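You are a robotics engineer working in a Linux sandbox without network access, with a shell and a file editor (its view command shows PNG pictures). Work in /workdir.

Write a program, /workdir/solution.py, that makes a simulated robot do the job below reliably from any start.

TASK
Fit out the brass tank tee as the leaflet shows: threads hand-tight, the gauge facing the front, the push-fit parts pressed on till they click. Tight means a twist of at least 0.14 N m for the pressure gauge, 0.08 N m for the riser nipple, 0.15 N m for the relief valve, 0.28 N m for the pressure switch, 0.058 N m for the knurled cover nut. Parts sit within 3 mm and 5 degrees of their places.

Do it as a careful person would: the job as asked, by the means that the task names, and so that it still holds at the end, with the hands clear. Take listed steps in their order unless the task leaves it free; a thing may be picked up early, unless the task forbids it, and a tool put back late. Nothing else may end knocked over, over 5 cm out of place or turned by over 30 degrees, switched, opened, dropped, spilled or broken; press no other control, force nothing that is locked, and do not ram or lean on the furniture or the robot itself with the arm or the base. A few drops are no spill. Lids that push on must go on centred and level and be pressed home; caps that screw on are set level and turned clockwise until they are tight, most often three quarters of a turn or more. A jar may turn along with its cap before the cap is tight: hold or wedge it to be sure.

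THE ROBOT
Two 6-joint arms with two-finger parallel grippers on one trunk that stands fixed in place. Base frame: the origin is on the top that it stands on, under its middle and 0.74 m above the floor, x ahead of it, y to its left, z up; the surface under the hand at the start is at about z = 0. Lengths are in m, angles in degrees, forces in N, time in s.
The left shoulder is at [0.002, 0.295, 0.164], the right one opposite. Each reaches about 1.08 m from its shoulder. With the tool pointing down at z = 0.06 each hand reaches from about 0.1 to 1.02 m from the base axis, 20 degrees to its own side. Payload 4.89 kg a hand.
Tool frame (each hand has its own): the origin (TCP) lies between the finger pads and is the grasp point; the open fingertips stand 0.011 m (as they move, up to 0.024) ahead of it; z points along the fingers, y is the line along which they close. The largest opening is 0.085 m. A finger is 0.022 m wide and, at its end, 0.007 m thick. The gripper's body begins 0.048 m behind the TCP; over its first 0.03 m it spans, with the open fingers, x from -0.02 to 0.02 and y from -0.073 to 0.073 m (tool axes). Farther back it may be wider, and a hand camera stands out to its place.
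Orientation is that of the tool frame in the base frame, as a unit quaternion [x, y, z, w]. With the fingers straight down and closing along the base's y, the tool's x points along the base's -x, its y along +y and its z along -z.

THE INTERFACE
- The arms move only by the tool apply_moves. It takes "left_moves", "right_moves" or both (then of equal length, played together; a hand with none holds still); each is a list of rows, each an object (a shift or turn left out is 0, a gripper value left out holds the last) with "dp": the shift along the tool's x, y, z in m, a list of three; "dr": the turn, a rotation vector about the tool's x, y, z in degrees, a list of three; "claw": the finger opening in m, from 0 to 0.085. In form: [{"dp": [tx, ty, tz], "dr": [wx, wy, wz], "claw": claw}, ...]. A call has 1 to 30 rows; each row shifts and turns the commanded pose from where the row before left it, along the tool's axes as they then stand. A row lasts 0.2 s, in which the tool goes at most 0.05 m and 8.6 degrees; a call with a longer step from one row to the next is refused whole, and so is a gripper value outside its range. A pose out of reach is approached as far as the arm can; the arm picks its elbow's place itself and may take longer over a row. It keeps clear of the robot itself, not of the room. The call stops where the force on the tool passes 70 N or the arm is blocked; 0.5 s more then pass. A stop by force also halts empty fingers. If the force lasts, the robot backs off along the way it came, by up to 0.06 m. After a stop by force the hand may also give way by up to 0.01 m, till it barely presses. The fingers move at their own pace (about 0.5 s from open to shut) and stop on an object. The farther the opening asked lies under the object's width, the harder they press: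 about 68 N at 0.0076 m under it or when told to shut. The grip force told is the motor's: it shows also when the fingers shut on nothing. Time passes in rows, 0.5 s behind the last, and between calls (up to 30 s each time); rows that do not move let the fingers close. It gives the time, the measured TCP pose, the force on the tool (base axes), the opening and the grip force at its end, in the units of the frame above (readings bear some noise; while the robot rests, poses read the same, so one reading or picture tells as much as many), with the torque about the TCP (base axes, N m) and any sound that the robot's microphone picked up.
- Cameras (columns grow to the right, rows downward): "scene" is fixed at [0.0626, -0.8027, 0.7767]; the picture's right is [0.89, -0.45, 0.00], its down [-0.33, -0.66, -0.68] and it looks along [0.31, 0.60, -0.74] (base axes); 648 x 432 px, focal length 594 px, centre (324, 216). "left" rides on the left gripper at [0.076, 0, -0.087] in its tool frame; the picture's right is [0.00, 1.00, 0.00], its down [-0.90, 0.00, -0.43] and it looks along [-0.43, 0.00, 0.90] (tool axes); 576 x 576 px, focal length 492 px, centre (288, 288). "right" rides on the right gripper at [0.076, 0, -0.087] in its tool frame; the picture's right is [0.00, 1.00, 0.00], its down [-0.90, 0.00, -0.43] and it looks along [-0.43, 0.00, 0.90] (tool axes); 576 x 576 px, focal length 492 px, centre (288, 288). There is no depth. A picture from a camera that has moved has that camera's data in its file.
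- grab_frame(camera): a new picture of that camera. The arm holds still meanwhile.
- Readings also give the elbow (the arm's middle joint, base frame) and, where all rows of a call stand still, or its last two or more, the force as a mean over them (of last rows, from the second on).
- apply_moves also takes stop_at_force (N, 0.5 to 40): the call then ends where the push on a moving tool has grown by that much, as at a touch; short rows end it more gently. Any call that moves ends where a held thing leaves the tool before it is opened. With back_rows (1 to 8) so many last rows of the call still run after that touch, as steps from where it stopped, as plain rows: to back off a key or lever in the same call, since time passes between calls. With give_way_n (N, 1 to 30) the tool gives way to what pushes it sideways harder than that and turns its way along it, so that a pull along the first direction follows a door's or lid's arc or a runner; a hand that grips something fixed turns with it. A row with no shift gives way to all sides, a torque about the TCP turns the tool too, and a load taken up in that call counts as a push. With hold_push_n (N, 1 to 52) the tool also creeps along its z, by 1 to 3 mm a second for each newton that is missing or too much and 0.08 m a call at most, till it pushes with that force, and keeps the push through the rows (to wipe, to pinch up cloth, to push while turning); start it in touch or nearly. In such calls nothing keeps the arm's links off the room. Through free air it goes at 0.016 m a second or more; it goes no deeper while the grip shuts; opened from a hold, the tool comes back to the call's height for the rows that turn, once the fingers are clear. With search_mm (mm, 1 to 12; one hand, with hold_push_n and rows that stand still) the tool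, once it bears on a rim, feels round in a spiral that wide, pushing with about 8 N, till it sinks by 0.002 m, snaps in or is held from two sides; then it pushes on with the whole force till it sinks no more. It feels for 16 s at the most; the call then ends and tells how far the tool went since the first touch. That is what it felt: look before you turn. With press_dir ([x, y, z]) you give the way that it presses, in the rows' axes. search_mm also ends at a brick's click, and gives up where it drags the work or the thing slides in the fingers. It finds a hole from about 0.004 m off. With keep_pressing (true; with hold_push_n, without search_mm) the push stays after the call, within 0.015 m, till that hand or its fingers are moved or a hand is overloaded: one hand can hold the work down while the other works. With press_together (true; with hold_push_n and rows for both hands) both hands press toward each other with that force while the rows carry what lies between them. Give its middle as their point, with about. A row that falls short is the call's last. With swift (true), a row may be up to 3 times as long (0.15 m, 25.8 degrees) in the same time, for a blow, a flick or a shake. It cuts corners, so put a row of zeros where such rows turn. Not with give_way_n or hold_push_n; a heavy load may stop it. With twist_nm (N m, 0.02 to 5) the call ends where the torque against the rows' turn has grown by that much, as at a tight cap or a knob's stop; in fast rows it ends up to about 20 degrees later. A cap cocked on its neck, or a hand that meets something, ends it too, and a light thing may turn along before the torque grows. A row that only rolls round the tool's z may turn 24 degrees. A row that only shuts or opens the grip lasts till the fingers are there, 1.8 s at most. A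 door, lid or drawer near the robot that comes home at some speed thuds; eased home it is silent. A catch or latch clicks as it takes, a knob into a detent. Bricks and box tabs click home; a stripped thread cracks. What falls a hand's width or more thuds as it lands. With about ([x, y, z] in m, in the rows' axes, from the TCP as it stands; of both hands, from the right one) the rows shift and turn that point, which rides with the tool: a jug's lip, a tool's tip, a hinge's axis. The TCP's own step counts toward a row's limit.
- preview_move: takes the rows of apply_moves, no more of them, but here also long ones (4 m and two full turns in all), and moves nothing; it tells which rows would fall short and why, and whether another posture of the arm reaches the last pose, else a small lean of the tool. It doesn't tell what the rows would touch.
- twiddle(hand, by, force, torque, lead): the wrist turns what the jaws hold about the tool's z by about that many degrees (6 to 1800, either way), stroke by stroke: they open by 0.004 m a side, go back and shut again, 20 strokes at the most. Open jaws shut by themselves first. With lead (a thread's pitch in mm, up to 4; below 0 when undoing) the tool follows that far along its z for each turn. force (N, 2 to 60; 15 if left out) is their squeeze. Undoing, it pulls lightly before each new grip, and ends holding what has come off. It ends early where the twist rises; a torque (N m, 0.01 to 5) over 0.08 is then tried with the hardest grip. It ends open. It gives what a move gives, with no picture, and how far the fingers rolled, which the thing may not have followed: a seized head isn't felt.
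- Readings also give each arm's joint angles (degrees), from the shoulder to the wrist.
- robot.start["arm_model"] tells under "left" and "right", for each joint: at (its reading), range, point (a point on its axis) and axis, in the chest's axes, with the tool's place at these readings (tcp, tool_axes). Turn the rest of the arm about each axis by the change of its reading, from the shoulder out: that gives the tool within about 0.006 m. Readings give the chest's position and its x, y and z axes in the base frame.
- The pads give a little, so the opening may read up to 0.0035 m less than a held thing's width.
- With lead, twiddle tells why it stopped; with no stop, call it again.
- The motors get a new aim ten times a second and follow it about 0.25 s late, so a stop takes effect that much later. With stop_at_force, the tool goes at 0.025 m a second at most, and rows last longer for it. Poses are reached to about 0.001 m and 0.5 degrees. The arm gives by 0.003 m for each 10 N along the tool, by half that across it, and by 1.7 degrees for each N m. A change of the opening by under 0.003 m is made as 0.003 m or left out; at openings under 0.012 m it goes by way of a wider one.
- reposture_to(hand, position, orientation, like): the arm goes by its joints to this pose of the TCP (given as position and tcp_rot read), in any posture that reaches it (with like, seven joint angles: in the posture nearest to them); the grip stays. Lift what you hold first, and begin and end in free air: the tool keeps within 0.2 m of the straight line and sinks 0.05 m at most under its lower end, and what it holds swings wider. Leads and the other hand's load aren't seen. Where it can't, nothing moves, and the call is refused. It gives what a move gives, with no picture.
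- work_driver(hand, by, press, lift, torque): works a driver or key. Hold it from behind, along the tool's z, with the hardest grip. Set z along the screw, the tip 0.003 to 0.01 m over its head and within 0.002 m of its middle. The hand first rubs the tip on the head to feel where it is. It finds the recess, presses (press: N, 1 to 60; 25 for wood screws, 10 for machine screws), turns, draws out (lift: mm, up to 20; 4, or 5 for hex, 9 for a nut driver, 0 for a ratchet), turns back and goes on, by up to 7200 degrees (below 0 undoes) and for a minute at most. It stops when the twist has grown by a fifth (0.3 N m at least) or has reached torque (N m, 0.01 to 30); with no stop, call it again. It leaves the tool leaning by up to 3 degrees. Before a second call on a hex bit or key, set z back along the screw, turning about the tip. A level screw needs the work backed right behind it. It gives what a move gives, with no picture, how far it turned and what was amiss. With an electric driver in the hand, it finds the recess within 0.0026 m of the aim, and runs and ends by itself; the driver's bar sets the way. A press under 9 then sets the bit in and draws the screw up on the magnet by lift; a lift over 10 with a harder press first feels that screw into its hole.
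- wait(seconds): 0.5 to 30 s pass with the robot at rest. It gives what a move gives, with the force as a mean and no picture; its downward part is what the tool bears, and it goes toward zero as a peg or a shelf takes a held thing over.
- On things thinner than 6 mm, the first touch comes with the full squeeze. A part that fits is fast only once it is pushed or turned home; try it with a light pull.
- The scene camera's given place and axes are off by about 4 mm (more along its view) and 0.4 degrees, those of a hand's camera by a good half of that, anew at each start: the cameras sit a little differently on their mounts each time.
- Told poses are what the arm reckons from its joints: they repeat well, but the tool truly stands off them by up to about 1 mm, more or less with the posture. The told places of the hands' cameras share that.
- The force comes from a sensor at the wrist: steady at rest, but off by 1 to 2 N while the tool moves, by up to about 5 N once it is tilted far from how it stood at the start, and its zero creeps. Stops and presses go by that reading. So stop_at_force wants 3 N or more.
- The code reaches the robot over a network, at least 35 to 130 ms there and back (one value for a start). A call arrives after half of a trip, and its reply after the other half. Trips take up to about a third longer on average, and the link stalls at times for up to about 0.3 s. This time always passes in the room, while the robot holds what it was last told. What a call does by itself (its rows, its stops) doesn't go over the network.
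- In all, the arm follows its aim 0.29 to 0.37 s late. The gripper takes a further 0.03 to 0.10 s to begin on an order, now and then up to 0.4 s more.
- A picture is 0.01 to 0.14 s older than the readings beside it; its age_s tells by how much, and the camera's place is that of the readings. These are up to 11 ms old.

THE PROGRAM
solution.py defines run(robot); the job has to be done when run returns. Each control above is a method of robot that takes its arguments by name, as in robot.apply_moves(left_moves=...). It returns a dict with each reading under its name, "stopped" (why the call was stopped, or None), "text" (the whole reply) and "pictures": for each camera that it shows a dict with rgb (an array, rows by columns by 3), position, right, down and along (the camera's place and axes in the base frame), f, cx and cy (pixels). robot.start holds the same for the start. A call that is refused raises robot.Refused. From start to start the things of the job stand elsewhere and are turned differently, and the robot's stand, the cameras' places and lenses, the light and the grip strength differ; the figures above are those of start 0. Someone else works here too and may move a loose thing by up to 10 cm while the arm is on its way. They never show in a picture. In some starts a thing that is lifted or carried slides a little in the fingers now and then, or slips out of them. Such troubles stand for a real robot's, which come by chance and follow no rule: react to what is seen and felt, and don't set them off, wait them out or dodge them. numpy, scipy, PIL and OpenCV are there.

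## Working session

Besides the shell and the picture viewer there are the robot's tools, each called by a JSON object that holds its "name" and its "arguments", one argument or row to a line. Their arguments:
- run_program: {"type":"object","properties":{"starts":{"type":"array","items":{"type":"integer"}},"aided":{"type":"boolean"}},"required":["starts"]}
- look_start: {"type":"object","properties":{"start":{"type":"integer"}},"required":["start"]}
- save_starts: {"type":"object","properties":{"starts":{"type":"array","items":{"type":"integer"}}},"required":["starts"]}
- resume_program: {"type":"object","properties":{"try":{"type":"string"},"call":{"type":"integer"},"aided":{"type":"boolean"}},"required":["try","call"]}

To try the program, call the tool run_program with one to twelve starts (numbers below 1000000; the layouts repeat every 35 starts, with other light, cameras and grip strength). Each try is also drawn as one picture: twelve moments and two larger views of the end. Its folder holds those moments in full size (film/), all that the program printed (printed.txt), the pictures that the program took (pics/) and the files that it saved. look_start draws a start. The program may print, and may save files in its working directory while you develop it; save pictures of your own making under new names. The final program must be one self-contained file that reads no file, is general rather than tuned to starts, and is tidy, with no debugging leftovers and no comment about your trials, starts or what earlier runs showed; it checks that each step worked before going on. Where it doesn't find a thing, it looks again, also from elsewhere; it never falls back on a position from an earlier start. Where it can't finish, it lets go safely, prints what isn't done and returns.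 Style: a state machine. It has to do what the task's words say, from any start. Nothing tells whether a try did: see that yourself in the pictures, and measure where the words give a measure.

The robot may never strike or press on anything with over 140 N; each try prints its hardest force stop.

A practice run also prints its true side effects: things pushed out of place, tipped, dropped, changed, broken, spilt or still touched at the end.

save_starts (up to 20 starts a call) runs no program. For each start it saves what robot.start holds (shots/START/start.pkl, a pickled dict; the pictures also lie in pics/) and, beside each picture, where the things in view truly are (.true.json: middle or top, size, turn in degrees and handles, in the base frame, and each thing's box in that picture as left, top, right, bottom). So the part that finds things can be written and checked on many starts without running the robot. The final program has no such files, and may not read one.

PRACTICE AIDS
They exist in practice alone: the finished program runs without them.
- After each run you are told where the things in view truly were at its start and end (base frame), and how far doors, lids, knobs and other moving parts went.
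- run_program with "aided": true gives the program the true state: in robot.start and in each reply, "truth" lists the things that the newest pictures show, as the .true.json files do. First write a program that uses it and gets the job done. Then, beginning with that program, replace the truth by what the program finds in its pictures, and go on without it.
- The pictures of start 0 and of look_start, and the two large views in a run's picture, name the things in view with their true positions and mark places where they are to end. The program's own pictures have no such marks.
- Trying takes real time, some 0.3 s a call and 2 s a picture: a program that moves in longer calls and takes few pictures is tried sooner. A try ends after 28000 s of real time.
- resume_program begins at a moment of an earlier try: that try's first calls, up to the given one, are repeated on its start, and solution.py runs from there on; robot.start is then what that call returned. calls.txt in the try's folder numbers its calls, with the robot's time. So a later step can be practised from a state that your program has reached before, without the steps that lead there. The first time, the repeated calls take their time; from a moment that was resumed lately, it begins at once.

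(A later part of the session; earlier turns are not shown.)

```bash
cd /workdir; cat src/c_arm.py src/d_motion.py
```

```text
# ---------------------------------------------------------------- the arms

CAMERA_MOUNT = np.array([[0, -0.9023, -0.4312, 0.076], [1, 0, 0, 0], [0, -0.4312, 0.9023, -0.087], [0, 0, 0, 1]])
JOINT_RANGE = np.array([[-165, -90, 8, -60, -75, -171], [165, 105, 152, 265, 75, 171]])


def fingertip(opening):
    """How far the fingertips stand ahead of the TCP."""
    return 0.024 - 0.013 * (opening / 0.085) ** 2.6


def gripper_balls(opening):
    """Balls (x, y, z, radius) that fill the gripper and its camera, in the tool frame."""
    tip, side = fingertip(opening), opening / 2
    finger = [(x, side + 0.0038, tip - z, 0.0042) for x in (-0.007, 0.007) for z in (0.004, 0.012)]
    finger += [(x, side + 0.007, tip - z, 0.0075) for x in (-0.005, 0.005) for z in (0.021, 0.033)]
    finger += [(0, side + 0.012, tip - 0.046, 0.014), (0, side / 2 + 0.034, -0.046, 0.016), (0, side / 2 + 0.034, -0.07, 0.02)]
    body = [(0, 0, -0.074, 0.028), (0, 0, -0.1, 0.042), (0, 0, -0.135, 0.042), (0.05, 0, -0.12, 0.022), (0.082, 0, -0.103, 0.028)]
    return np.array(finger + [(x, -y, z, r) for x, y, z, r in finger] + body)


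class Arm:
    """Closed-form kinematics in the elbow-up posture.

    The joints are pan, shoulder, elbow, wrist pitch, sideways lean and roll, in degrees.
    """

    # Per link: radius and number of balls; column, shoulder, upper arm, elbow, forearm, three wrist links.
    LINKS = [(0.066, 4), (0.062, 4), (0.052, 9), (0.06, 4), (0.042, 10), (0.044, 5), (0.044, 4), (0.044, 5)]

    def __init__(self, model, chest):
        point, axis = np.array(model['point']), np.array(model['axis'])
        self.foot = point[0] + chest
        self.side = axis[0, 2]
        across = (point - point[0]) @ axis[1]
        flat = point - np.outer(across, axis[1])
        self.shoulder_offset, self.elbow_offset, self.wrist_offset = across[[1, 3, 5]]
        self.upper, self.fore = np.linalg.norm(flat[3] - flat[1]), np.linalg.norm(flat[4] - flat[3])
        self.wrist = abs((point[6] - point[5]) @ axis[5])
        self.tool = abs((model['tcp'] - point[5]) @ axis[6])
        self.radii = np.concatenate([[radius] * count for radius, count in self.LINKS])
        self.link = np.repeat(np.arange(len(self.LINKS)), [count for _, count in self.LINKS])

    def joints(self, reading):
        pan, shoulder, _, elbow, pitch, lean, roll = reading
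        return np.array([self.side * pan, shoulder, elbow, pitch, self.side * (90 - lean), self.side * roll])

    def forward(self, joints):
        """Tool poses and the centres of the links' balls for rows of joints."""
        pan, shoulder, elbow, pitch, lean, roll = np.radians(np.atleast_2d(joints)).T[:, :, None]
        out, across = np.cos(pan) * X + np.sin(pan) * Y, np.cos(pan) * Y - np.sin(pan) * X

        def along(angle):
            return np.sin(angle) * out + np.cos(angle) * Z

        bend = self.foot + self.upper * along(shoulder)
        knuckle = bend + self.fore * along(shoulder + elbow)
        ahead = along(shoulder + elbow - pitch + np.pi / 2)
        z = np.cos(lean) * along(shoulder + elbow - pitch + np.pi) + np.sin(lean) * across
        x = -np.cos(roll) * ahead - np.sin(roll) * np.cross(z, ahead)
        outer, inner, hand = (across * d for d in (self.shoulder_offset, self.elbow_offset, self.wrist_offset))
        centre = knuckle + hand + self.wrist * ahead
        poses = np.tile(np.eye(4), (len(x), 1, 1))
        poses[:, :3] = np.stack([x, np.cross(z, x), z, centre + self.tool * z], axis=2)
        foot = self.foot + 0 * out
        ends = [(foot - 0.12 * Z, foot + 0.045 * Z), (foot + 0.3 * outer, foot + 1.14 * outer), (foot + outer, bend + outer),
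                (bend + 0.2 * outer, bend + 1.1 * outer), (bend + inner, knuckle + inner), (knuckle - 0.1 * hand, knuckle + hand),
                (knuckle + hand - 0.015 * ahead, centre + 0.01 * ahead), (centre - 0.02 * z, centre + 0.09 * z)]
        return poses, np.concatenate([np.linspace(a, b, n, axis=1) for (a, b), (_, n) in zip(ends, self.LINKS)], axis=1)

    def solve(self, poses):
        """Joints for each pose; NaN where it is out of reach."""
        poses = np.reshape(poses, (-1, 4, 4))
        x, z = poses[:, :3, 0], poses[:, :3, 2]
        centre = poses[:, :3, 3] - self.tool * z - self.foot
        with np.errstate(invalid='ignore'):
            pan = np.arctan2(centre[:, 1], centre[:, 0]) - np.arcsin(self.wrist_offset / np.hypot(*centre[:, :2].T))
            out, across = np.c_[np.cos(pan), np.sin(pan), 0 * pan], np.c_[-np.sin(pan), np.cos(pan), 0 * pan]
            ahead = unit(np.cross(z, across))
            knuckle = centre - self.wrist * ahead
            reach, height = (knuckle * out).sum(1), knuckle[:, 2]
            elbow = np.arccos((reach ** 2 + height ** 2 - self.upper ** 2 - self.fore ** 2) / (2 * self.upper * self.fore))
        shoulder = np.arctan2(reach, height) - np.arctan2(self.fore * np.sin(elbow), self.upper + self.fore * np.cos(elbow))
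        pitch = shoulder + elbow + np.arctan2(ahead[:, 2], (ahead * out).sum(1))
        lean = np.arcsin(np.clip((z * across).sum(1), -1, 1))
        roll = np.arctan2(-(x * np.cross(z, ahead)).sum(1), -(x * ahead).sum(1))
        joints = np.degrees(np.c_[pan, shoulder, elbow, pitch, lean, roll])
        joints[:, 0] = wrap(joints[:, 0])
        joints[~((joints >= JOINT_RANGE[0]) & (joints <= JOINT_RANGE[1])).all(1)] = np.nan
        return joints


# ---------------------------------------------------------------- moving

# Kept clear at all times: the bench top, the walls, the shelf, the camera post and the arms' feet.
ROOM = [
    block('wood', 4000, 4000, (-100, 0)), block('wood', (750, 1500), 4000, 4000), block('wood', 4000, (780, 1500), 4000),
    block('wood', (612, 1500), 4000, (555, 1500)), drum('dark', 110, (0, 60), at=(-10, 0, 0)), block('dark', (-100, 90), 70, (0, 115)),
    *Shape([drum('dark', 46, (0, 750))]).placed(shift(0.01, 0, 0.1) @ turn(Y, -14)),
    *(drum('dark', 152, (0, 45), at=(60, y, 0)) for y in (-420, 420))]
# Kept clear until the leaflet and the racks have been found.
UNSEEN = {'leaflet': block('grey', (370, 900), 1100, (0, 280)), 'left rack': block('wood', (200, 600), (0, 350), (0, 112)),
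          'right rack': block('wood', (200, 600), (-600, -250), (0, 120))}
PARKING = np.array([(pan, lean, 85 - lean, 85, 0, 0) for pan in (35, 50, 20, 70, 5, 95, 125, -15) for lean in (-20, -40)], float)
LINK_GAP, TRAVEL_GAP, CLOSE_GAP = 0.008, 0.014, 0.0015


@dataclass(eq=False)
class Thing:
    """Something on the bench. While it is held, hold is its pose in the tool frame."""
    name: str
    shape: Shape
    pose: np.ndarray = None
    hold: np.ndarray = None
    upset: bool = False  # whether it may have fallen, and lie any way up


class Hand:
    """One arm with its gripper and camera. It keeps track of the commanded pose."""

    def __init__(self, cell, name):
        self.cell, self.name = cell, name
        self.arm = Arm(cell.robot.start['arm_model'][name], np.array(cell.robot.start['chest position']))
        self.pose = self.measured
        self.load = None
        self.mount = np.eye(4)  # how its camera truly sits, against how it is told to
        self.clicked = False

    def reading(self, key):
        return self.cell.reply[f'{self.name}_{key}']

    @property
    def measured(self):
        pose = shift(*self.reading('position'))
        pose[:3, :3] = Rotation.from_quat(self.reading('tcp_rot')).as_matrix()
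        return pose

    @property
    def joints(self):
        return self.arm.joints(self.reading('joint angles'))

    @property
    def opening(self):
        return min(self.reading('grip_width'), 0.085)

    @property
    def other(self):
        return next(hand for hand in self.cell.hands if hand is not self)

    def balls(self, joints, opening=None, hold=None):
        """Centres and radii of the balls of links, gripper and load, in this order."""
        tool = gripper_balls(self.opening if opening is None else opening)
        if hold is not None:
            shape, pose = hold
            points = apply(pose, shape.skin(0.012)[0])
            tool = np.r_[tool, np.c_[points, np.full(len(points), 0.003)]]
        poses, links = self.arm.forward(joints)
        carried = tool[:, :3] @ poses[:, :3, :3].transpose(0, 2, 1) + poses[:, None, :3, 3]
        return np.concatenate([links, carried], axis=1), np.r_[self.arm.radii, tool[:, 3]]

    def room(self, joints, gap, opening=None, hold=None, without=(), alone=False):
        """Spare clearance at each row of joints. With alone, the other arm is taken to make way."""
        joints = np.atleast_2d(joints)
        spare = np.full(len(joints), -1.0)
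        valid = ~np.isnan(joints).any(1)
        if not valid.any():
            return spare
        centres, radii = self.balls(joints[valid], opening, hold)
        link = np.r_[self.arm.link, np.full(len(radii) - len(self.arm.link), 8)]
        padded = radii + np.where(link < 8, LINK_GAP, gap)
        moving, outer, inner = link > 0, link >= 5, link <= 2
        things = self.cell.obstacles(*without).distances(centres[:, moving].reshape(-1, 3)).min(0)
        gaps = [things.reshape(len(centres), -1) - padded[moving]]
        others, other_radii = self.other.balls(self.other.joints)
        count = (self.other.arm.link == 0).sum() if alone else len(other_radii)
        pairs = [(moving, others[:, :count], other_radii[:count] + 0.012), (outer, centres[:, inner], radii[inner] + 0.012),
                 (link == 8, centres[:, link == 4], radii[link == 4] + 0.01)]
        for mine, theirs, their_radii in pairs:
            apart = np.linalg.norm(centres[:, mine, None] - theirs[:, None], axis=3)
            gaps.append((apart - their_radii).min(2) - padded[mine])
        spare[valid] = np.concatenate(gaps, axis=1).min(1)
        return spare

    def can_pan(self, joints):
        """Whether the shoulder housing clears everything on the way round to these joints."""
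        links = self.arm.forward(np.linspace(self.joints, joints, 30))[1][:, self.arm.link == 1]
        spare = self.cell.obstacles().distances(links.reshape(-1, 3)).min(0).reshape(30, -1).min(1)
        return spare.min() >= min(Arm.LINKS[1][0] + LINK_GAP, spare[0] - 0.001)

    def send(self, rows, **options):
        reply = self.cell.call('apply_moves', **{f'{self.name}_moves': rows}, **options)
        self.clicked |= 'heard: snap' in reply['text']
        if self.load and ('left the tool' in (reply['stopped'] or '') or self.opening < 0.004):
            thing, self.load, self.pose = self.load, None, self.measured
            thing.pose, thing.hold, thing.upset = None, None, True
            raise Setback(f'the {thing.name} slipped out of the fingers')
        return reply['stopped']

    def follow(self, poses, **options):
        """Run through poses, one a row. Returns why it was stopped, or None."""
        for first in range(0, len(poses), 28):
            rows = []
            for pose in poses[first:first + 28]:
                step = inverse(self.pose) @ pose
                rows.append({'dp': step[:3, 3].tolist(), 'dr': rotation_vector(step).tolist()})
                self.pose = pose
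            stopped = self.send(rows + [{}] * (not options), **options)
            error = deviation(self.pose, self.measured)
            astray = np.linalg.norm(error[:3]) > 0.003 or np.linalg.norm(error[3:]) > 1.5
            if stopped or 'hold_push_n' in options:
                self.pose = self.measured
            elif not options:
                self.pose = self.pose @ nudge(error * (1.0 if astray else 0.3))
            if stopped:
                return stopped
        return None

    def line(self, pose, stride=0.03, sweep=6.0, **options):
        return self.follow(between(self.pose, pose, stride, sweep), **options)

    def grip(self, opening):
        self.send([{'claw': float(np.clip(opening, 0, 0.085))}])

    def swing(self, *stations):
        """Rows of joints through the stations, spaced to suit the rows of a move."""
        path = []
        for start, end in zip(stations, stations[1:]):
            if np.abs(end - start).max() < 0.2:
                continue
            poses = self.arm.forward(np.linspace(start, end, 13))[0]
            stride = np.linalg.norm(np.diff(poses[:, :3, 3], axis=0), axis=1).max()
            sweep = Rotation.from_matrix(poses[:-1, :3, :3].transpose(0, 2, 1) @ poses[1:, :3, :3]).magnitude().max()
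            count = int(12 * max(stride / 0.035, np.degrees(sweep) / 7.5)) + 1
            path.append(np.linspace(start, end, count + 1)[1:])
        return path

    def raised(self, joints, height):
        pose = self.arm.forward(joints)[0][0]
        lifted = self.arm.solve(shift(z=max(0.0, height - pose[2, 3])) @ pose)[0]
        return joints if np.isnan(lifted).any() else lifted

    def route(self, goal):
        """Legs of a free way to the goal joints: direct, over the top, or by a detour."""
        start = self.joints
        hold = self.load and (self.load.shape, self.load.hold)
        ends = self.room([start, goal], TRAVEL_GAP, hold=hold) - 0.001
        for attempt in range(120):
            height = (0.0, 0.2, 0.28, 0.36, 0.44)[attempt % 5]
            via = [self.raised(start, height), self.raised(goal, height)]
            if attempt >= 5:
                middle = (via[0] + via[1]) / 2 + self.cell.dice.normal(size=6) * [25, 18, 22, 0, 0, 30]
                middle[3:5] = middle[1] + middle[2], 0
                via.insert(1, np.clip(middle, *JOINT_RANGE))
            legs = self.swing(start, *via, goal)
            path = np.concatenate([[start], *legs])
            easing = 0.002 * np.arange(len(path))
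            if (self.room(path, TRAVEL_GAP, hold=hold) >= np.minimum(0, np.minimum(ends[0] + easing, ends[1] + easing[::-1]))).all():
                return legs
        return None

    def make_way(self, spots, radii, gap=0.05):
        """Park this arm clear of the balls that the other one needs."""
        def spare(joints):
            centres, own = self.balls(joints)
            moving = slice((self.arm.link == 0).sum(), None)
            return (np.linalg.norm(centres[0, moving, None] - spots, axis=2) - radii - own[moving, None]).min()

        if spare(self.joints) > gap:
            return
        places = PARKING * [-self.arm.side, 1, 1, 1, 1, 1]
        places = places[self.room(places, TRAVEL_GAP) > 0]
        for goal in sorted(places, key=lambda joints: -min(spare(joints), 0.1)):
            legs = self.route(goal)
            if legs is not None:
                return self.run(legs)

    def run(self, legs):
        for leg in legs:
            poses = self.arm.forward(leg)[0]
            stopped = self.follow(np.r_[between(self.pose, poses[0], 0.045, 8.0), poses[1:]])
            if stopped or np.linalg.norm(self.pose[:3, 3] - poses[-1, :3, 3]) > 0.006:
                raise Setback(f'the {self.name} arm did not get there: {stopped}')

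    def travel(self, pose, then=(), sight=np.empty((0, 3))):
        """Go to a pose through free air, once the other arm is clear of it, of the poses in then and of a line of sight."""
        joints = self.arm.solve(np.array([pose, *then]))
        if np.isnan(joints[0]).any():
            raise Setback(f'out of reach of the {self.name} arm')
        centres, radii = self.balls(np.r_[joints[~np.isnan(joints[:, 0])], np.linspace(self.joints, joints[0], 5)[1:-1]])
        self.other.make_way(np.r_[centres.reshape(-1, 3), sight], np.r_[np.tile(radii, len(centres)), np.zeros(len(sight))])
        legs = self.route(joints[0])
        if legs is None:
            raise Setback(f'no free way for the {self.name} arm')
        self.run(legs)


class Cell:
    """The robot, its latest readings and what is known of the bench."""

    def __init__(self, robot):
        self.robot, self.reply = robot, robot.start
        self.dice = np.random.default_rng(0)
        self.things = {name: Thing(name, shape) for name, shape in SHAPES.items()}
        self.hands = [Hand(self, 'left'), Hand(self, 'right')]

    def call(self, tool, **arguments):
        try:
            self.reply = {**self.reply, **getattr(self.robot, tool)(**arguments)}
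        except self.robot.Refused as refusal:
            raise Setback(f'{tool} was refused: {refusal}') from None
        return self.reply

    def scenery(self, *without):
        """All that is known to stand on the bench."""
        known = [t for t in self.things.values() if t.pose is not None and t.hold is None and t not in without]
        return Shape(ROOM + [solid for thing in known for solid in thing.shape.placed(thing.pose)])

    def obstacles(self, *without):
        unseen = [solid for name, solid in UNSEEN.items() if self.things[name].pose is None]
        return Shape(self.scenery(*without).solids + unseen)
```

```bash
cd /workdir; cat src/e_vision.py src/f_plan.py
```

```text
# ---------------------------------------------------------------- seeing

# Spans of lightness, blueness and redness, as logarithms relative to the bench's wood.
TINTS = {
    'brass': ((-2.2, 0.3), (-2.0, -0.3), (-0.2, 0.55)),
    'grey': ((-1.4, 0.6), (0.14, 0.6), (-0.3, 0.0)),
    'dark': ((-4.0, -0.7), (0.05, 0.7), (-0.35, 0.08)),
    'blue': ((-3.0, 0.1), (0.52, 2.0), (-1.0, 0.05)),
    'red': ((-2.2, 0.1), (-0.7, 0.3), (0.55, 1.5)),
}
# How far a fit may be expected to move a pose: along x, y, z in m and about them in degrees.
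UPRIGHT = (0.01, 0.01, 0.0001, 0.05, 0.05, 15)
TIPPED = (0.01, 0.01, 0.001, 6, 6, 15)
MOUNTING = (0.002, 0.002, 0.004, 0.3, 0.3, 0.3)


def sample(image, pixels):
    flat = np.asarray(pixels, np.float32).reshape(-1, 2)
    rows = np.resize(flat, (-(-len(flat) // 1024), 1024, 2))
    values = cv2.remap(image, rows, None, cv2.INTER_LINEAR, borderMode=cv2.BORDER_REPLICATE)
    return values.reshape(-1, *image.shape[2:])[:len(flat)].reshape(pixels.shape[:-1] + image.shape[2:])


class View:
    """What a hand's camera can see while its arm has the given joints."""

    def __init__(self, hand, joints):
        lens = hand.cell.robot.start['pictures'][hand.name]
        self.focal, self.centre = lens['f'], np.array([lens['cx'], lens['cy']]) - 0.5
        self.hand, self.told = hand, hand.arm.forward(joints)[0][0] @ CAMERA_MOUNT
        self.balls, self.radii = hand.balls(joints)

    @property
    def pose(self):
        return self.told @ self.hand.mount

    @property
    def eye(self):
        return self.pose[:3, 3]

    def project(self, points):
        local = (points - self.eye) @ self.pose[:3, :3]
        return local[..., :2] / np.maximum(local[..., 2:], 1e-3) * self.focal + self.centre

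    def frames(self, pixels):
        return (np.abs(pixels - self.centre) < self.centre - 4).all(-1)

    def shows(self, points, others, margin=-0.0004):
        """Whether points lie in the picture, hidden neither by the robot nor by other things."""
        balls, radii, rays = self.balls[0] - self.eye, self.radii + 0.0015, points - self.eye
        along = unit(rays) @ balls.T
        inside = radii ** 2 - (balls ** 2).sum(1) + along ** 2
        enter = along - np.sqrt(np.abs(inside))
        hidden = (inside > 0) & (enter > 0.02) & (enter < np.linalg.norm(rays, axis=1)[:, None])
        return self.frames(self.project(points)) & ~hidden.any(1) & others.in_sight(self.eye, points, -margin)


class Picture(View):
    """A picture from a hand's camera as the robot stands now."""

    def __init__(self, hand, data=None):
        super().__init__(hand, hand.joints)
        data = data or hand.cell.call('grab_frame', camera=hand.name)['pictures'][hand.name]
        self.image = cv2.GaussianBlur(data['rgb'].astype(np.float32), (0, 0), 0.6)
        self.told = shift(*data['position'])
        self.told[:3, :3] = Rotation.from_matrix(np.c_[data['right'], data['down'], data['along']]).as_matrix()
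        balls, radii = hand.other.balls(hand.other.joints)
        self.balls, self.radii = np.concatenate([self.balls, balls], axis=1), np.r_[self.radii, radii]

    @cached_property
    def tints(self):
        """For each colour, how well each pixel fits it, from 0 to 1. Glare passes for brass."""
        smooth = cv2.GaussianBlur(self.image, (0, 0), 0.8)
        red, green, blue = np.log(smooth + 8).transpose(2, 0, 1)
        traits = np.stack([(red + green) / 2, blue - (red + green) / 2, red - green], axis=2)
        wood = traits[(np.abs(traits[..., 1:] - [-0.38, 0.17]) < [0.2, 0.15]).all(2)]
        if len(wood):
            traits -= np.median(wood[wood[:, 0] >= np.median(wood[:, 0])], axis=0)
        traits[..., 1] += np.interp(traits[..., 0], (-2.0, -0.5, 0.0, 0.3), (0.25, 0, 0, -0.35)) * (traits[..., 1] < 0.05)
        maps = {}
        for name, spans in TINTS.items():
            low, high = np.float32(spans).T
            maps[name] = np.clip(0.5 + (np.minimum(traits - low, high - traits) / np.float32([0.4, 0.16, 0.1])).min(2), 0, 1)
        glare = np.clip(np.maximum((smooth[..., 0] - 234) / 18, (traits[..., 0] - 0.18) / 0.12), 0, 0.8)
        maps['brass'] = cv2.morphologyEx(np.maximum(maps['brass'], glare), cv2.MORPH_CLOSE, np.ones((3, 3)))
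        return maps

    def spots(self, colour, height, spacing):
        """Grid points at a height on which the picture shows a colour."""
        pixels = 2.0 * np.argwhere(self.tints[colour][::2, ::2] > 0.7)[:, ::-1]
        rays = np.c_[(pixels - self.centre) / self.focal, np.ones(len(pixels))] @ self.pose[:3, :3].T
        rays = rays[unit(rays)[:, 2] < -0.25]
        points = self.eye + rays * (height - self.eye[2]) / rays[:, 2:]
        return np.unique(np.round(points * [1, 1, 0] / spacing), axis=0) * spacing + height * Z

    def colouring(self, shape, poses, others=None):
        """How well the colours agree with a shape at each pose, up to 1; its colour all around it counts against it."""
        total, weight = np.zeros(len(poses)), np.full(len(poses), 1e-9)
        views = np.einsum('nji,nj->ni', poses[:, :3, :3], self.eye - poses[:, :3, 3]) - shape.middle
        bearing = (views @ BEARINGS.T).argmax(1)
        for colour in shape.looks.keys() & TINTS.keys():
            points, normals, showing = shape.looks[colour]
            # Upright faces mirror the bench, which spoils a grey.
            facing = showing[bearing] * (np.clip(poses[:, 2, :3] @ normals.T, 0.15, 1) if colour == 'grey' else 1)
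            placed = points @ poses[:, :3, :3].transpose(0, 2, 1) + poses[:, None, :3, 3]
            pixels = self.project(placed)
            shown = self.frames(pixels) if others is None else self.shows(placed.reshape(-1, 3), others).reshape(facing.shape)
            damping = np.sqrt(facing.sum(1) + 2)
            total += (facing * shown * (2 * sample(self.tints[colour], pixels) - 1)).sum(1) / damping
            weight += (facing * np.where(shown, 1, 0.5)).sum(1) / damping
        centres = poses[:, :3, :3] @ shape.middle + poses[:, :3, 3]
        ring = self.project(centres[:, None] + 0.7 * shape.size * RING[::4, :2] @ self.pose[:3, :2].T)
        return total / weight - 0.6 * (sample(self.tints[shape.colour], ring) * self.frames(ring)).mean(1)

    def outline(self, shape, pose, others):
        """The points and directions of a shape's edges that the picture shows."""
        distance = np.linalg.norm(apply(pose, shape.middle) - self.eye)
        points, ways = shape.outline(apply(inverse(pose), self.eye), max(3 * distance / self.focal, shape.size / 120))
        points, ways = apply(pose, points), ways @ pose[:3, :3].T
        shown = self.shows(points, others)
        return points[shown], ways[shown]

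    def edges(self, points, ways, reach):
        """For each point of an outline: its normal in the picture, the offset to a real edge, and that edge's contrast."""
        pixels = self.project(points)
        along = unit(self.project(points + 1e-4 * ways) - pixels)
        normals = along[:, ::-1] * [1, -1]
        offsets = np.arange(-reach - 1.5, reach + 1.6, 0.5)
        line = pixels[:, None] + normals[:, None] * offsets[:, None]
        profile = sum(sample(self.image, line + k * along[:, None]) for k in (-1, 0, 1)) / 3
        slope = np.linalg.norm(profile[:, 4:] - profile[:, :-4], axis=2)
        before, here, after, offsets = slope[:, :-2], slope[:, 1:-1], slope[:, 2:], offsets[3:-3]
        contrast = here / (profile[:, 3:-3].mean(2) + 25) * ((here > before) & (here >= after))
        best = np.arange(len(points)), (np.sqrt(contrast) * np.exp(-(offsets / reach) ** 2)).argmax(1)
        finer = 0.25 * (before - after)[best] / np.minimum((before - 2 * here + after)[best], -1e-6)
        return normals, offsets[best[1]] + np.clip(finer, -0.25, 0.25), contrast[best]

    def leverage(self, points, normals, frame):
        """Pixels that outline points move along their normals for a unit of each of a frame's six freedoms."""
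        moved = [apply(frame @ nudge(step) @ inverse(frame), points) for step in 1e-4 * np.eye(6)]
        return ((self.project(np.array(moved)) - self.project(points)) * normals).sum(2).T / 1e-4

    def support(self, shape, pose, others):
        """The share of a shape's outline on which the picture has an edge."""
        points, ways = self.outline(shape, pose, others)
        if len(points) < 12:
            return 0.0
        _, offsets, contrast = self.edges(points, ways, 4)
        return np.mean(np.exp(-(offsets / 1.5) ** 2) * np.clip(contrast / 0.15, 0, 1))

    def likeness(self, shape, pose, others):
        """How surely the picture shows a shape at a pose, by colours and edges, from 0 to 1."""
        return np.sqrt(max(self.colouring(shape, pose[None], others)[0] + 0.25, 0) / 1.25) * self.support(shape, pose, others)


def fit(shape, pose, pictures, others, spread, slack, axes=np.eye(4), calibrate=False):
    """Move a shape, by up to about slack, till its outline lies on edges; with calibrate, the camera's mount too."""
    frame = shift(*apply(pose, shape.middle) - axes[:3, 3]) @ axes
    hand, state, fitted = pictures[0].hand, np.zeros(12), pose
    stiffness = np.diag(1 / np.r_[spread, MOUNTING if calibrate else np.full(6, 1e-9)] ** 2)
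    state[6:] = calibrate * deviation(np.eye(4), hand.mount)
    widest = slack * pictures[0].focal / np.linalg.norm(frame[:3, 3] - pictures[0].eye)
    for reach in np.geomspace(max(widest, 4), 2.5, 6):
        rows, offsets, weights = [], [], []
        for picture in pictures:
            points, ways = picture.outline(shape, fitted, others)
            if len(points):
                normals, offset, contrast = picture.edges(points, ways, reach)
                rows.append(np.c_[picture.leverage(points, normals, frame), -picture.leverage(points, normals, picture.pose)])
                offsets.append(offset)
                weights.append(np.clip(contrast / 0.25, 0, 1) * min(1, 60 / len(points)))
        if not rows:
            break
        rows, offsets, weights, step = np.concatenate(rows), np.concatenate(offsets), np.concatenate(weights), np.zeros(12)
        for _ in range(6):
            weighted = rows.T * weights / (1 + ((offsets - rows @ step) / (0.3 * reach)) ** 2) ** 2
            step = np.linalg.solve(weighted @ rows + stiffness, weighted @ offsets - stiffness @ state)
        state += step
        fitted = frame @ nudge(state[:6]) @ inverse(frame) @ pose
        if calibrate:
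            hand.mount = nudge(state[6:])
    return fitted


def refit(shape, pose, picture, others, spread, slack, axes=np.eye(4)):
    """The better of a narrow and a wide fit."""
    fits = [fit(shape, pose, [picture], others, spread, reach, axes) for reach in (slack / 4, slack)]
    return max(fits, key=lambda fitted: picture.likeness(shape, fitted, others))


def spun(shape, pose, picture, others, spread):
    """A sided shape turned about its axis, and end for end if it lies, to where it fits best."""
    middle = shift(z=shape.middle[2])
    ends = [np.eye(4)] + [middle @ turn(X, 180) @ inverse(middle)] * int(abs(pose[2, 2]) < 0.3)
    poses = np.array([pose @ end @ turn(Z, yaw) for end in ends for yaw in range(0, 360, 6)])
    lowest = (poses[:, 2, :3] @ shape.corners.T).min(1) + poses[:, 2, 3]
    best = (picture.colouring(shape, poses) - (lowest < -0.004)).argmax()
    return max(pose, fit(shape, poses[best], [picture], others, spread, 0.003), key=lambda p: picture.likeness(shape, p, others))


def sightings(shape, rests, yaws, picture, others, allowed):
    """Poses at which a picture seems to show a shape in one of its rests: (likeness, pose), the best first."""
    spacing, anchor = min(shape.size / 9, 0.015), shape.looks[shape.colour][0].mean(0)
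    poses = []
    for rest in rests:
        spots = picture.spots(shape.colour, apply(rest, anchor)[2], spacing)
        spots = spots[allowed(spots)]
        spots = spots[picture.shows(spots, others, 0.004)]
        for yaw in (0,) if shape.plain and abs(rest[2, 2]) > 0.99 else yaws:
            turned = turn(Z, yaw) @ rest
            poses.append(np.tile(turned, (len(spots), 1, 1)))
            poses[-1][:, :3, 3] += spots - apply(turned, anchor)
    poses = np.concatenate(poses)
    if not len(poses):
        return []
    scores = np.concatenate([picture.colouring(shape, poses[k:k + 2000]) for k in range(0, len(poses), 2000)])
    centres, rough = poses[:, :3, :3] @ anchor + poses[:, :3, 3], []
    for _ in range(5):
        if scores.max() < -0.15:
            break
        here = np.flatnonzero(np.linalg.norm(centres - centres[scores.argmax()], axis=1) < min(shape.size, 0.1) / 2)
        here = here[np.argsort(-scores[here])]
        firsts = np.sort(np.unique(poses[here, 2, :3].round(2), axis=0, return_index=True)[1])
        rough += list(poses[here[firsts[:2 + len(rests) // 4]]])
        scores[here] = -1
    found = []
    for pose in rough:
        for scale in (1, 1, 0.5, 0.3):
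            centre, steps = shift(*apply(pose, anchor)), scale * NEIGHBOURS * [spacing / 2, spacing / 2, 0.4 * (yaws[1] - yaws[0])]
            near = np.array([shift(x, y) @ centre @ turn(Z, yaw) @ inverse(centre) @ pose for x, y, yaw in steps])
            pose = near[picture.colouring(shape, near).argmax()]
        spread = UPRIGHT if abs(pose[2, 2]) > 0.99 else TIPPED
        pose = refit(shape, pose, picture, others, spread, 1.5 * spacing)
        pose = spun(shape, pose, picture, others, spread) if shape.sided else pose
        if np.percentile(others.distances(apply(pose, shape.skin(shape.size / 12)[0])).min(0), 10) > -0.003:
            found.append((picture.likeness(shape, pose, others), pose))
    return sorted(found, key=lambda sighting: -sighting[0])


# ---------------------------------------------------------------- choosing grips and places

APPROACH = 0.085


def grasp(height, yaw, lean=0.0, back=0.0):
    """A tool pose in a part's frame: aimed at its axis at a height, leaning about the closing line."""
    return shift(z=height) @ turn(Z, yaw) @ turn(Y, lean) @ DOWN @ shift(z=-back)


def jaw_opening(step):
    return min(0.085, step.width + 0.026)


def clear_approach(hand, pose, opening, thing, hold=None):
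    """Whether the hand can come along its fingers to pose and leave upward."""
    poses = np.array([pose, pose @ shift(z=-0.03), shift(z=0.05) @ pose, pose @ shift(z=-APPROACH), shift(z=APPROACH) @ pose])
    joints = hand.arm.solve(poses)
    if np.isnan(joints).any() or np.ptp(joints, axis=0).max() > 60:
        return False
    return (hand.room(joints[0], CLOSE_GAP, opening, None, [thing], alone=True)[0] >= 0
            and hand.room(joints[1:], CLOSE_GAP, opening, hold, [thing], alone=True).min() >= 0 and hand.can_pan(joints[0]))


def strain(hand, pose):
    """How awkward a pose is for an arm: folded, stretched or rolled near its limit."""
    joints = hand.arm.solve(pose)[0]
    return ((joints[2] - 105) / 35) ** 2 + (joints[5] / 140) ** 4 + (joints[4] / 40) ** 2


def fitting_grips(cell, step, seat):
    """Grips from above that serve both to pick the upright part and to fit it: (hand, grip, seat), best first."""
    thing, found = cell.things[step.part], []
    if thing.pose[2, 2] < 0.97:
        return []
    for hand in cell.hands:
        for yaw in step.jaws or np.arange(0, 360, 15) - heading(thing.pose):
            grip = grasp(step.hold, yaw)
            if not clear_approach(hand, thing.pose @ grip, jaw_opening(step), thing):
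                continue
            spare = min(hand.room(hand.arm.solve(shift(z=0.012) @ thing.pose @ grip), 0, jaw_opening(step), None, [thing], True)[0], 0.012)
            for spin in range(0, 360, step.repeat or 45):
                end = seat @ turn(Z, spin)
                roll = hand.arm.solve(end @ grip)[0, 5]
                cost = strain(hand, thing.pose @ grip) + 2 * strain(hand, end @ grip) - 200 * spare
                cost += (step.joint == 'thread') * (roll / 150 + 5 * (roll > 130))
                if not np.isnan(cost):
                    found.append((cost, hand, grip, end))
    found.sort(key=lambda option: option[0])
    return (option[1:] for option in found if clear_approach(option[1], shift(z=0.012) @ option[3] @ option[2], step.width + 0.012, thing))


def free_spots(cell, thing):
    """Bare places on the bench that an arm reaches with ease, the nearest first."""
    bench = cell.things['tee'].pose
    spots = apply(bench, list(product(np.arange(-0.2, 0.36, 0.04), np.arange(-0.6, 0.61, 0.04), [0.0])))
    space = cell.obstacles(thing).distances(spots + 0.03 * Z)[1:].min(0)
    radius = np.min([np.linalg.norm(spots - hand.arm.foot * [1, 1, 0], axis=1) for hand in cell.hands], axis=0)
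    spots = spots[(space > 0.075) & (radius > 0.3) & (radius < 0.6)]
    return spots[np.argsort(np.linalg.norm(spots - thing.pose[:3, 3], axis=1))]


def righting_grips(cell, step):
    """Grips that bring a lying or awkwardly placed part to stand on a free spot: (hand, grip, place)."""
    thing, opening = cell.things[step.part], jaw_opening(step)
    up = thing.pose[2, :3]
    lying = up[2] < 0.7
    level = np.degrees(np.arctan2(up[1], up[0]))
    yaws = step.jaws or ((level, level + 180) if lying else np.arange(0, 360, 20))
    top = max(apply(s.pose, s.half * Z)[2] for s in thing.shape.solids)
    height = top - min(0.016, top / 2)
    leans = (55, -55, 45, -45, 65, -65, 75, -75, 35, -35) if lying else (0, 20, -20, 35, -35, 48, -48)
    for lean, hand, yaw in product(leans, sorted(cell.hands, key=lambda h: np.linalg.norm(h.arm.foot - thing.pose[:3, 3])), yaws):
        grips = (grasp(height, yaw, lean, back) for back in np.arange(0.004, 0.027, 0.003))
        grip = next((g for g in grips if (thing.pose @ g)[2, 2] < -0.4 and clear_approach(hand, thing.pose @ g, opening, thing)), None)
        if grip is None:
            continue
        places = [shift(*spot) @ turn(Z, spin) for spot in free_spots(cell, thing)[:90:3] for spin in range(0, 360, 30)]
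        costs = np.array([strain(hand, place @ grip) for place in places]) + np.arange(len(places)) / 120
        for index in np.argsort(costs)[:min(25, np.isfinite(costs).sum())]:
            if clear_approach(hand, places[index] @ grip, opening, thing, (thing.shape, inverse(grip))):
                yield hand, grip, places[index]
                break
```

```bash
cd /workdir; cat src/g_find.py src/h_job.py
```

```text
# ---------------------------------------------------------------- finding

HINT, SURE = 0.25, 0.36  # likenesses: worth a closer look, and taken as found
ANY_WAY, FACING = range(0, 360, 20), range(-30, 31, 10)


def look(cell, points, distance, others, hands=None, yaws=range(0, 360, 30), avoid=()):
    """A picture from a place that shows as many of the points as can be, and not from the places in avoid."""
    target, options = points.mean(0), []
    for hand in hands or cell.hands:
        stances = list(product(yaws, (10, -10, -25, 28), (1.0, 1.35) if distance < 0.4 else (1.0, 0.8)))
        turns = [turn(Z, yaw) @ DOWN @ turn(Y, tilt) @ CAMERA_MOUNT for yaw, tilt, _ in stances]
        poses = [shift(*target) @ shift(*-camera[:3, 3]) @ camera @ shift(z=-distance * stance[2]) @ inverse(CAMERA_MOUNT)
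                 for camera, stance in zip(turns, stances)]
        joints = hand.arm.solve(np.array(poses))
        for index in np.flatnonzero(hand.room(joints, TRAVEL_GAP, alone=True) >= 0):
            view, (_, tilt, scale) = View(hand, joints[index]), stances[index]
            shown = view.shows(points, others, 0.002).mean()
            effort = np.abs(joints[index] - hand.joints) @ [1, 0.5, 0.5, 0.3, 0.3, 0.2] + 300 * np.linalg.norm(target - hand.arm.foot)
            stale = sum(np.linalg.norm(view.eye - eye) < 0.5 * distance for eye in avoid)
            if shown > 0:
                options.append((shown - effort / 1500 - abs(tilt) / 300 - 0.4 * abs(scale - 1) - 0.4 * stale, view, joints[index]))
    options.sort(key=lambda option: -option[0])
    for _, view, joints in islice((option for option in options if option[1].hand.can_pan(option[2])), 8):
        with suppress(Setback):
            view.hand.travel(view.told @ inverse(CAMERA_MOUNT), sight=np.linspace(view.eye, target, 12))
            return Picture(view.hand)
    return None


def on_bench(cell, points):
    tee = cell.things['tee'].pose
    flat = points[:, :2] if tee is None else apply(inverse(tee), points)[:, :2]
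    low, high = ((0.0, -0.7), (0.75, 0.7)) if tee is None else BENCH
    return ((flat > low) & (flat < high)).all(1)


def sweep(cell, near, distance, album):
    """The album's pictures, then new ones till all the bench that can be seen has been, outward from near."""
    unseen = np.array(list(product(np.arange(-0.1, 0.71, 0.03), np.arange(-0.9, 0.9, 0.03), [0.012])))
    unseen = unseen[on_bench(cell, unseen) & (cell.scenery().distances(unseen)[1:].min(0) > 0.008)]
    for index in range(len(album) + 30):
        if index >= len(album):
            if not len(unseen):
                return
            apart = np.linalg.norm(unseen[:, None] - unseen, axis=2)
            worth = np.exp(-(apart / (0.4 * distance)) ** 2).sum(1) ** 0.5 / (0.3 + np.linalg.norm(unseen - near, axis=1))
            apart = apart[worth.argmax()]
            picture = look(cell, unseen[apart < 0.45 * distance], distance, cell.scenery())
            unseen = unseen[apart > (0.04 if picture else 0.1)]
            if picture is None:
                continue
            album.append(picture)
        picture = album[min(index, len(album) - 1)]
        yield picture
        near_enough = np.linalg.norm(unseen - picture.eye, axis=1) < 1.35 * distance
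        unseen = unseen[~(near_enough & picture.shows(unseen, cell.scenery(), 0.012))]


def locate(cell, thing, rests, yaws=ANY_WAY, shape=None, album=None, near=None):
    """Find a thing: pictures of the bench give hints, and a close look at each hint decides."""
    shape, near = shape or thing.shape, np.array([0.35, 0.0, 0.0]) if near is None else near
    thing.pose, others, refuted = None, cell.scenery(thing), []

    def seen(picture):
        return sightings(shape, rests, yaws, picture, others, lambda points: on_bench(cell, points))

    for picture in chain(sweep(cell, near, 0.52, [] if album is None else album), sweep(cell, near, 0.33, [])):
        for likeness, pose in seen(picture):
            centre, eyes = apply(pose, shape.middle), []
            if likeness < HINT or sum(np.linalg.norm(centre - spot) < 0.015 for spot in refuted) >= 1 + (likeness > SURE):
                continue
            refuted.append(centre)
            while likeness > HINT and len(eyes) < 3:
                points = apply(pose, shape.skin(shape.size / 7)[0])
                close = look(cell, points[points[:, 2] > 0.004], np.clip(1.15 * shape.size, 0.22, 0.6), others, avoid=eyes)
                hint, (likeness, pose) = pose, (close and seen(close) or [(0, None)])[0]
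                if likeness > SURE and np.linalg.norm(apply(pose, shape.middle) - apply(hint, shape.middle)) < 0.015:
                    thing.pose = pose
                    return close
                eyes.append(close and close.eye)
    raise Setback(f'the {thing.name} was not found')


def calibrate(hand):
    """Learn how a hand's camera sits from pictures of the tee taken all round it. Returns the tee's pose."""
    cell, tee = hand.cell, hand.cell.things['tee']
    others, pictures = cell.scenery(tee), []
    points = apply(tee.pose @ shift(y=-0.04 * hand.arm.side, z=0.078), 0.02 * RING[::8] * [1, 4, 0])
    for yaw, distance in zip((0, 90, 180, 270), (0.21, 0.34, 0.21, 0.24)):
        pictures.append(look(cell, points, distance, others, [hand], (yaw, yaw - 20, yaw + 20)))
    pictures, pose = [picture for picture in pictures if picture], tee.pose
    if len(pictures) >= 3:
        for slack in (0.006, 0.002):
            pose = fit(tee.shape, pose, pictures, others, UPRIGHT, slack, calibrate=True)
        if np.median([picture.support(tee.shape, pose, others) for picture in pictures]) > SURE:
            return pose
    hand.mount = np.eye(4)
    raise Setback(f'the {hand.name} camera could not be checked on the tee')


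def survey(cell, album):
    """Find the tee, the leaflet and the racks with their parts."""
    things, level = cell.things, [np.eye(4)]
    for name in ('tee', 'leaflet'):
        if things[name].pose is None:
            locate(cell, things[name], level, FACING, album=album)
    poses = [calibrate(hand) for hand in cell.hands]
    things['tee'].pose = poses[0] @ nudge(deviation(*poses) / 2)
    for name, (colour, slots) in RACKS.items():
        loaded = Shape(SHAPES[name].solids + [solid for part, slot in slots.items() for solid in SHAPES[part].placed(slot)], colour)
        if things[name].pose is None:
            locate(cell, things[name], level, FACING, loaded, album)
        for part, slot in slots.items():
            things[part].pose = things[name].pose @ slot


def usual_rests(thing):
    """How a part may be found: standing, or lying if it is apt to; any way up once it has fallen."""
    rests = thing.shape.rests
    return rests if thing.upset else rests[:6] if thing.shape.sided else rests[:1]


def track(cell, thing, hand):
    """Check in a new picture that a thing is still where it was, and better its pose."""
    picture, others = Picture(hand), cell.scenery(thing)
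    pose = refit(thing.shape, thing.pose, picture, others, UPRIGHT if abs(thing.pose[2, 2]) > 0.99 else TIPPED, 0.006)
    if picture.likeness(thing.shape, pose, others) < HINT:
        thing.pose = None
        raise Setback(f'the {thing.name} is no longer where it was')
    thing.pose = pose


# ---------------------------------------------------------------- the job

PATIENCE = 6       # setbacks with one part after which the job is given up
HOVER = 0.07       # height over its seat to which a part is brought
ROLL_END = 166     # the wrist turns this far either way
PITCH = 0.0015     # a thread draws its part down by about this much a turn
ENTRY = {'thread': 0.018, 'slip': 0.045, 'push': 0.035}  # height over the seat from which it is felt down
PRESS_OPENING = {'valve': 0.019, 'pipe': 0.011, 'cap': 0.0}
GRIPPED = (0.002, 0.0003, 0.0007, 0.1, 0.1, 0.1)
SLID = (0.005, 0.0003, 0.006, 0.5, 8, 0.3)


class Job:
    """The state machine. Each state returns the next; a Setback leads to recover."""

    def __init__(self, robot):
        self.cell, self.steps, self.setbacks = Cell(robot), list(STEPS), Counter()
        self.album = [Picture(hand, robot.start['pictures'][hand.name]) for hand in self.cell.hands]
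        self.hand = self.grip = self.goal = self.origin = self.last_seen = None
        self.surveyed = self.righting = False

    @property
    def step(self):
        return self.steps[0]

    @property
    def thing(self):
        return self.cell.things[self.step.part]

    @property
    def seat(self):
        return self.cell.things[self.step.base].pose @ shift(*self.step.seat)

    def run(self):
        state = self.look_around
        while state:
            try:
                state = state()
            except Setback as setback:
                print(f'{self.step.title}: {setback}')
                self.setbacks[self.step.part] += 1
                state = self.recover

    def look_around(self):
        for hand in self.cell.hands:
            hand.grip(0.085)
        survey(self.cell, self.album)
        self.surveyed = True
        for thing in sorted(self.cell.things.values(), key=lambda thing: -thing.shape.size):
            if thing.pose is None:
                with suppress(Setback):
                    locate(self.cell, thing, usual_rests(thing), album=self.album)
        self.album.clear()
        return self.find

    def find(self):
        if self.thing.pose is None:
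            locate(self.cell, self.thing, usual_rests(self.thing), near=self.last_seen)
        self.last_seen = self.thing.pose[:3, 3]
        return self.choose_grip

    def choose_grip(self):
        """Take the part so that it can be fitted; failing that, so that it can first be stood on a free spot."""
        choice = next(iter(fitting_grips(self.cell, self.step, self.seat)), None)
        self.righting = choice is None
        choice = choice or next(righting_grips(self.cell, self.step), None)
        if choice is None:
            self.thing.pose = None
            raise Setback('no grip reaches it')
        self.hand, self.grip, self.goal = choice
        return self.pick

    def pick(self):
        hand, thing, step = self.hand, self.thing, self.step
        planned = thing.pose @ self.grip
        hand.grip(jaw_opening(step))
        hand.travel(planned @ shift(z=-APPROACH), [planned])
        for _ in range(2):
            track(self.cell, thing, hand)
            error = deviation(planned, thing.pose @ self.grip)
            if np.linalg.norm(error[:3]) > 0.006 or np.linalg.norm(error[3:]) > 10:
                raise Setback('it has moved')
            if hand.line(thing.pose @ self.grip, 0.005, stop_at_force=8):
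                thing.pose = None
                raise Setback('the fingers met something')
        hand.grip(0)
        if abs(hand.opening - step.width) > 0.004:
            thing.pose = None
            raise Setback('the fingers did not get it')
        self.origin, thing.hold, hand.load = thing.pose, inverse(self.grip), thing
        hand.line(shift(z=APPROACH) @ hand.pose, 0.02)
        return self.carry

    def carry(self):
        """Bring the part over its goal, and see how it sits in the fingers."""
        hand, thing = self.hand, self.thing
        tool = self.goal @ self.grip
        self.last_seen = tool[:3, 3]
        hand.travel(shift(z=HOVER) @ tool, [tool @ turn(Z, roll) for roll in range(0, 360, 45)])
        picture, others, held = Picture(hand), self.cell.scenery(), hand.measured @ thing.hold
        fits = [refit(thing.shape, held, picture, others, np.add(spread, [0, 0, 0, 0, 0, 8 * thing.shape.sided]), slack, hand.measured)
                for spread, slack in ((GRIPPED, 0.003), (SLID, 0.008))]
        firm, slid = (picture.likeness(thing.shape, pose, others) for pose in fits)
        if max(firm, slid) < HINT:
            raise Setback('it does not sit right in the fingers')
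        thing.hold = inverse(hand.measured) @ fits[int(slid > firm + 0.06)]
        return self.set_down if self.righting else self.insert

    def lower(self, height, depth):
        """Feel the part down onto its goal. Returns how far above the goal it came to bear."""
        tool = self.goal @ inverse(self.thing.hold)
        self.hand.line(shift(z=height) @ tool, 0.01)
        if not self.hand.line(shift(z=-depth) @ tool, 0.002, stop_at_force=4):
            raise Setback('it met nothing where it should')
        return self.height()

    def height(self):
        return (self.hand.measured @ self.thing.hold)[2, 3] - self.goal[2, 3]

    def let_go(self, pose):
        self.thing.pose, self.thing.hold, self.hand.load = pose, None, None
        self.hand.grip(jaw_opening(self.step))

    def set_down(self):
        self.lower(0.012, 0.012)
        self.let_go(self.goal)
        self.hand.line(self.hand.pose @ shift(z=-APPROACH), 0.02)
        track(self.cell, self.thing, self.hand)
        return self.find

    def insert(self):
        hand, step = self.hand, self.step
        hand.clicked = False
        for _ in range(3):
            height = self.lower(ENTRY[step.joint], 0.012)
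            if step.joint == 'thread' or height > 0.005:
                hand.follow([hand.pose] * 3, hold_push_n=15 if step.joint == 'push' else 8, search_mm=4)
            if step.joint == 'thread':
                # A thread that has caught cannot be turned back past its start.
                if self.height() < 0.012 and self.turn_part(-10, 1, twist_nm=0.12):
                    return self.tighten
            elif self.height() < 0.005:
                return self.press if step.joint == 'push' else self.release
            if hand.line(shift(z=ENTRY[step.joint]) @ hand.pose, 0.003, stop_at_force=15):
                break
        raise Setback('it does not go in')

    def turn_part(self, degrees, stride, **options):
        """Turn the held part clockwise about its own axis."""
        axis = self.hand.pose @ self.thing.hold
        angles = np.linspace(0, degrees, int(np.ceil(abs(degrees) / stride)) + 1)[1:]
        return self.hand.follow([axis @ turn(Z, -angle) @ inverse(self.thing.hold) for angle in angles], **options)

    def tighten(self):
        """Turn stroke by stroke till the twist rises, slowly toward the end of the thread."""
        hand, step, full = self.hand, self.step, 360 * self.step.turns
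        turned, stop = wrap(heading(self.goal) - heading(hand.measured @ self.thing.hold)), -np.inf
        centre = (hand.measured @ self.thing.hold)[:3, 3]
        while turned < full + 400:
            if hand.joints[5] > ROLL_END - 8:
                self.regrip(centre - PITCH * min(turned, full) / 360 * Z)
            roll, fast = hand.joints[5], turned < full - 60
            span = min(ROLL_END - roll, full - 50 - turned if fast else 70)
            stopped = self.turn_part(span, 8 if fast else 2.5, twist_nm=max(0.16, 2 * step.twist))
            turned += hand.joints[5] - roll
            centre = centre + 0.00008 * np.clip(hand.reading('ft_force'), -10, 10) * [1, 1, 0]
            if stopped and 'torque' not in stopped:
                break
            if stopped and (abs(turned - full) < 10 or turned - stop < 8):
                self.goal = self.goal @ turn(Z, -turned)
                return self.release
            stop = turned if stopped else stop
        raise Setback('it did not come tight')

    def regrip(self, foot):
        """Open, roll the wrist back to where the part can be held again, and shut on its axis."""
        hand, step = self.hand, self.step
        back = hand.joints[5] + ROLL_END
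        back -= back % (360 // len(step.jaws)) if step.jaws else 0
        hand.load, wide = None, step.part in ('gauge', 'switch')
        hand.grip(0.07 if wide else step.width + 0.014)
        tool = shift(*foot) @ grasp(step.hold, heading(hand.pose))
        self.thing.hold = inverse(tool) @ shift(*foot) @ turn(Z, heading(hand.pose @ self.thing.hold) - back)
        lift = 0.032 * (step.part == 'switch')
        hand.line(shift(z=lift) @ tool)
        hand.follow([shift(z=lift) @ tool @ turn(Z, -angle) for angle in np.linspace(0, back, int(back / 20) + 2)[1:]])
        hand.line(tool @ turn(Z, -back))
        hand.grip(0)
        if abs(hand.opening - step.width) > 0.004:
            raise Setback('the fingers did not get it again')

    def press(self):
        """Let go and push on the part's top with the fingertips till it clicks."""
        hand, shape, opening = self.hand, self.thing.shape, PRESS_OPENING[self.step.part]
        standing = hand.measured @ self.thing.hold
        self.let_go(self.goal)
        tool = shift(*standing[:2, 3], self.goal[2, 3]) @ grasp(shape.corners[:, 2].max() + fingertip(opening), heading(hand.pose))
        hand.line(shift(z=0.014) @ tool)
        hand.grip(opening)
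        hand.line(shift(z=-0.006) @ tool, 0.002, stop_at_force=4)
        for force in (25, 38, 50, 52):
            if not hand.clicked:
                hand.follow([hand.pose] * 8, hold_push_n=force)
        hand.line(shift(z=0.02) @ tool)
        if not hand.clicked:
            raise Setback('it did not click')
        return self.release

    def release(self):
        self.let_go(self.goal)
        self.hand.line(shift(z=0.06) @ self.hand.pose, 0.02)
        return self.check

    def check(self):
        track(self.cell, self.thing, self.hand)
        if np.linalg.norm(self.thing.pose[:3, 3] - self.goal[:3, 3]) > 0.004:
            raise Setback('it does not sit in its place')
        self.thing.pose = self.goal
        self.steps.pop(0)
        self.last_seen = None
        return self.find if self.steps else self.finish

    def lift(self):
        """Raise the held part gently. Returns False if it is fast."""
        return not self.hand.line(shift(z=0.04) @ self.hand.pose, 0.005, stop_at_force=12)

    def recover(self):
        """Leave a held part where it is fast, or else where it came from, and draw the hand back."""
        hand = self.hand
        try:
            if hand and hand.load:
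                if self.lift():
                    self.goal = self.origin
                    hand.line(shift(z=0.04) @ hand.pose)
                    hand.travel(shift(z=HOVER) @ self.goal @ inverse(self.thing.hold))
                    self.lower(0.035, 0.012)
                self.let_go(hand.measured @ self.thing.hold)
            elif hand:
                self.let_go(self.thing.pose)
            if hand:
                hand.line(hand.pose @ shift(z=-APPROACH), 0.02)
        except Setback as setback:
            print(f'{self.step.title}: {setback}')
            self.setbacks[self.step.part] += 1
            return self.recover if self.setbacks[self.step.part] < 2 * PATIENCE else self.finish
        self.hand = None
        if self.setbacks[self.step.part] >= PATIENCE:
            return self.finish
        return self.find if self.surveyed else self.look_around

    def finish(self):
        print('Not done: ' + ', '.join(step.title for step in self.steps) if self.steps else 'All parts are fitted.')


def run(robot):
    Job(robot).run()
```

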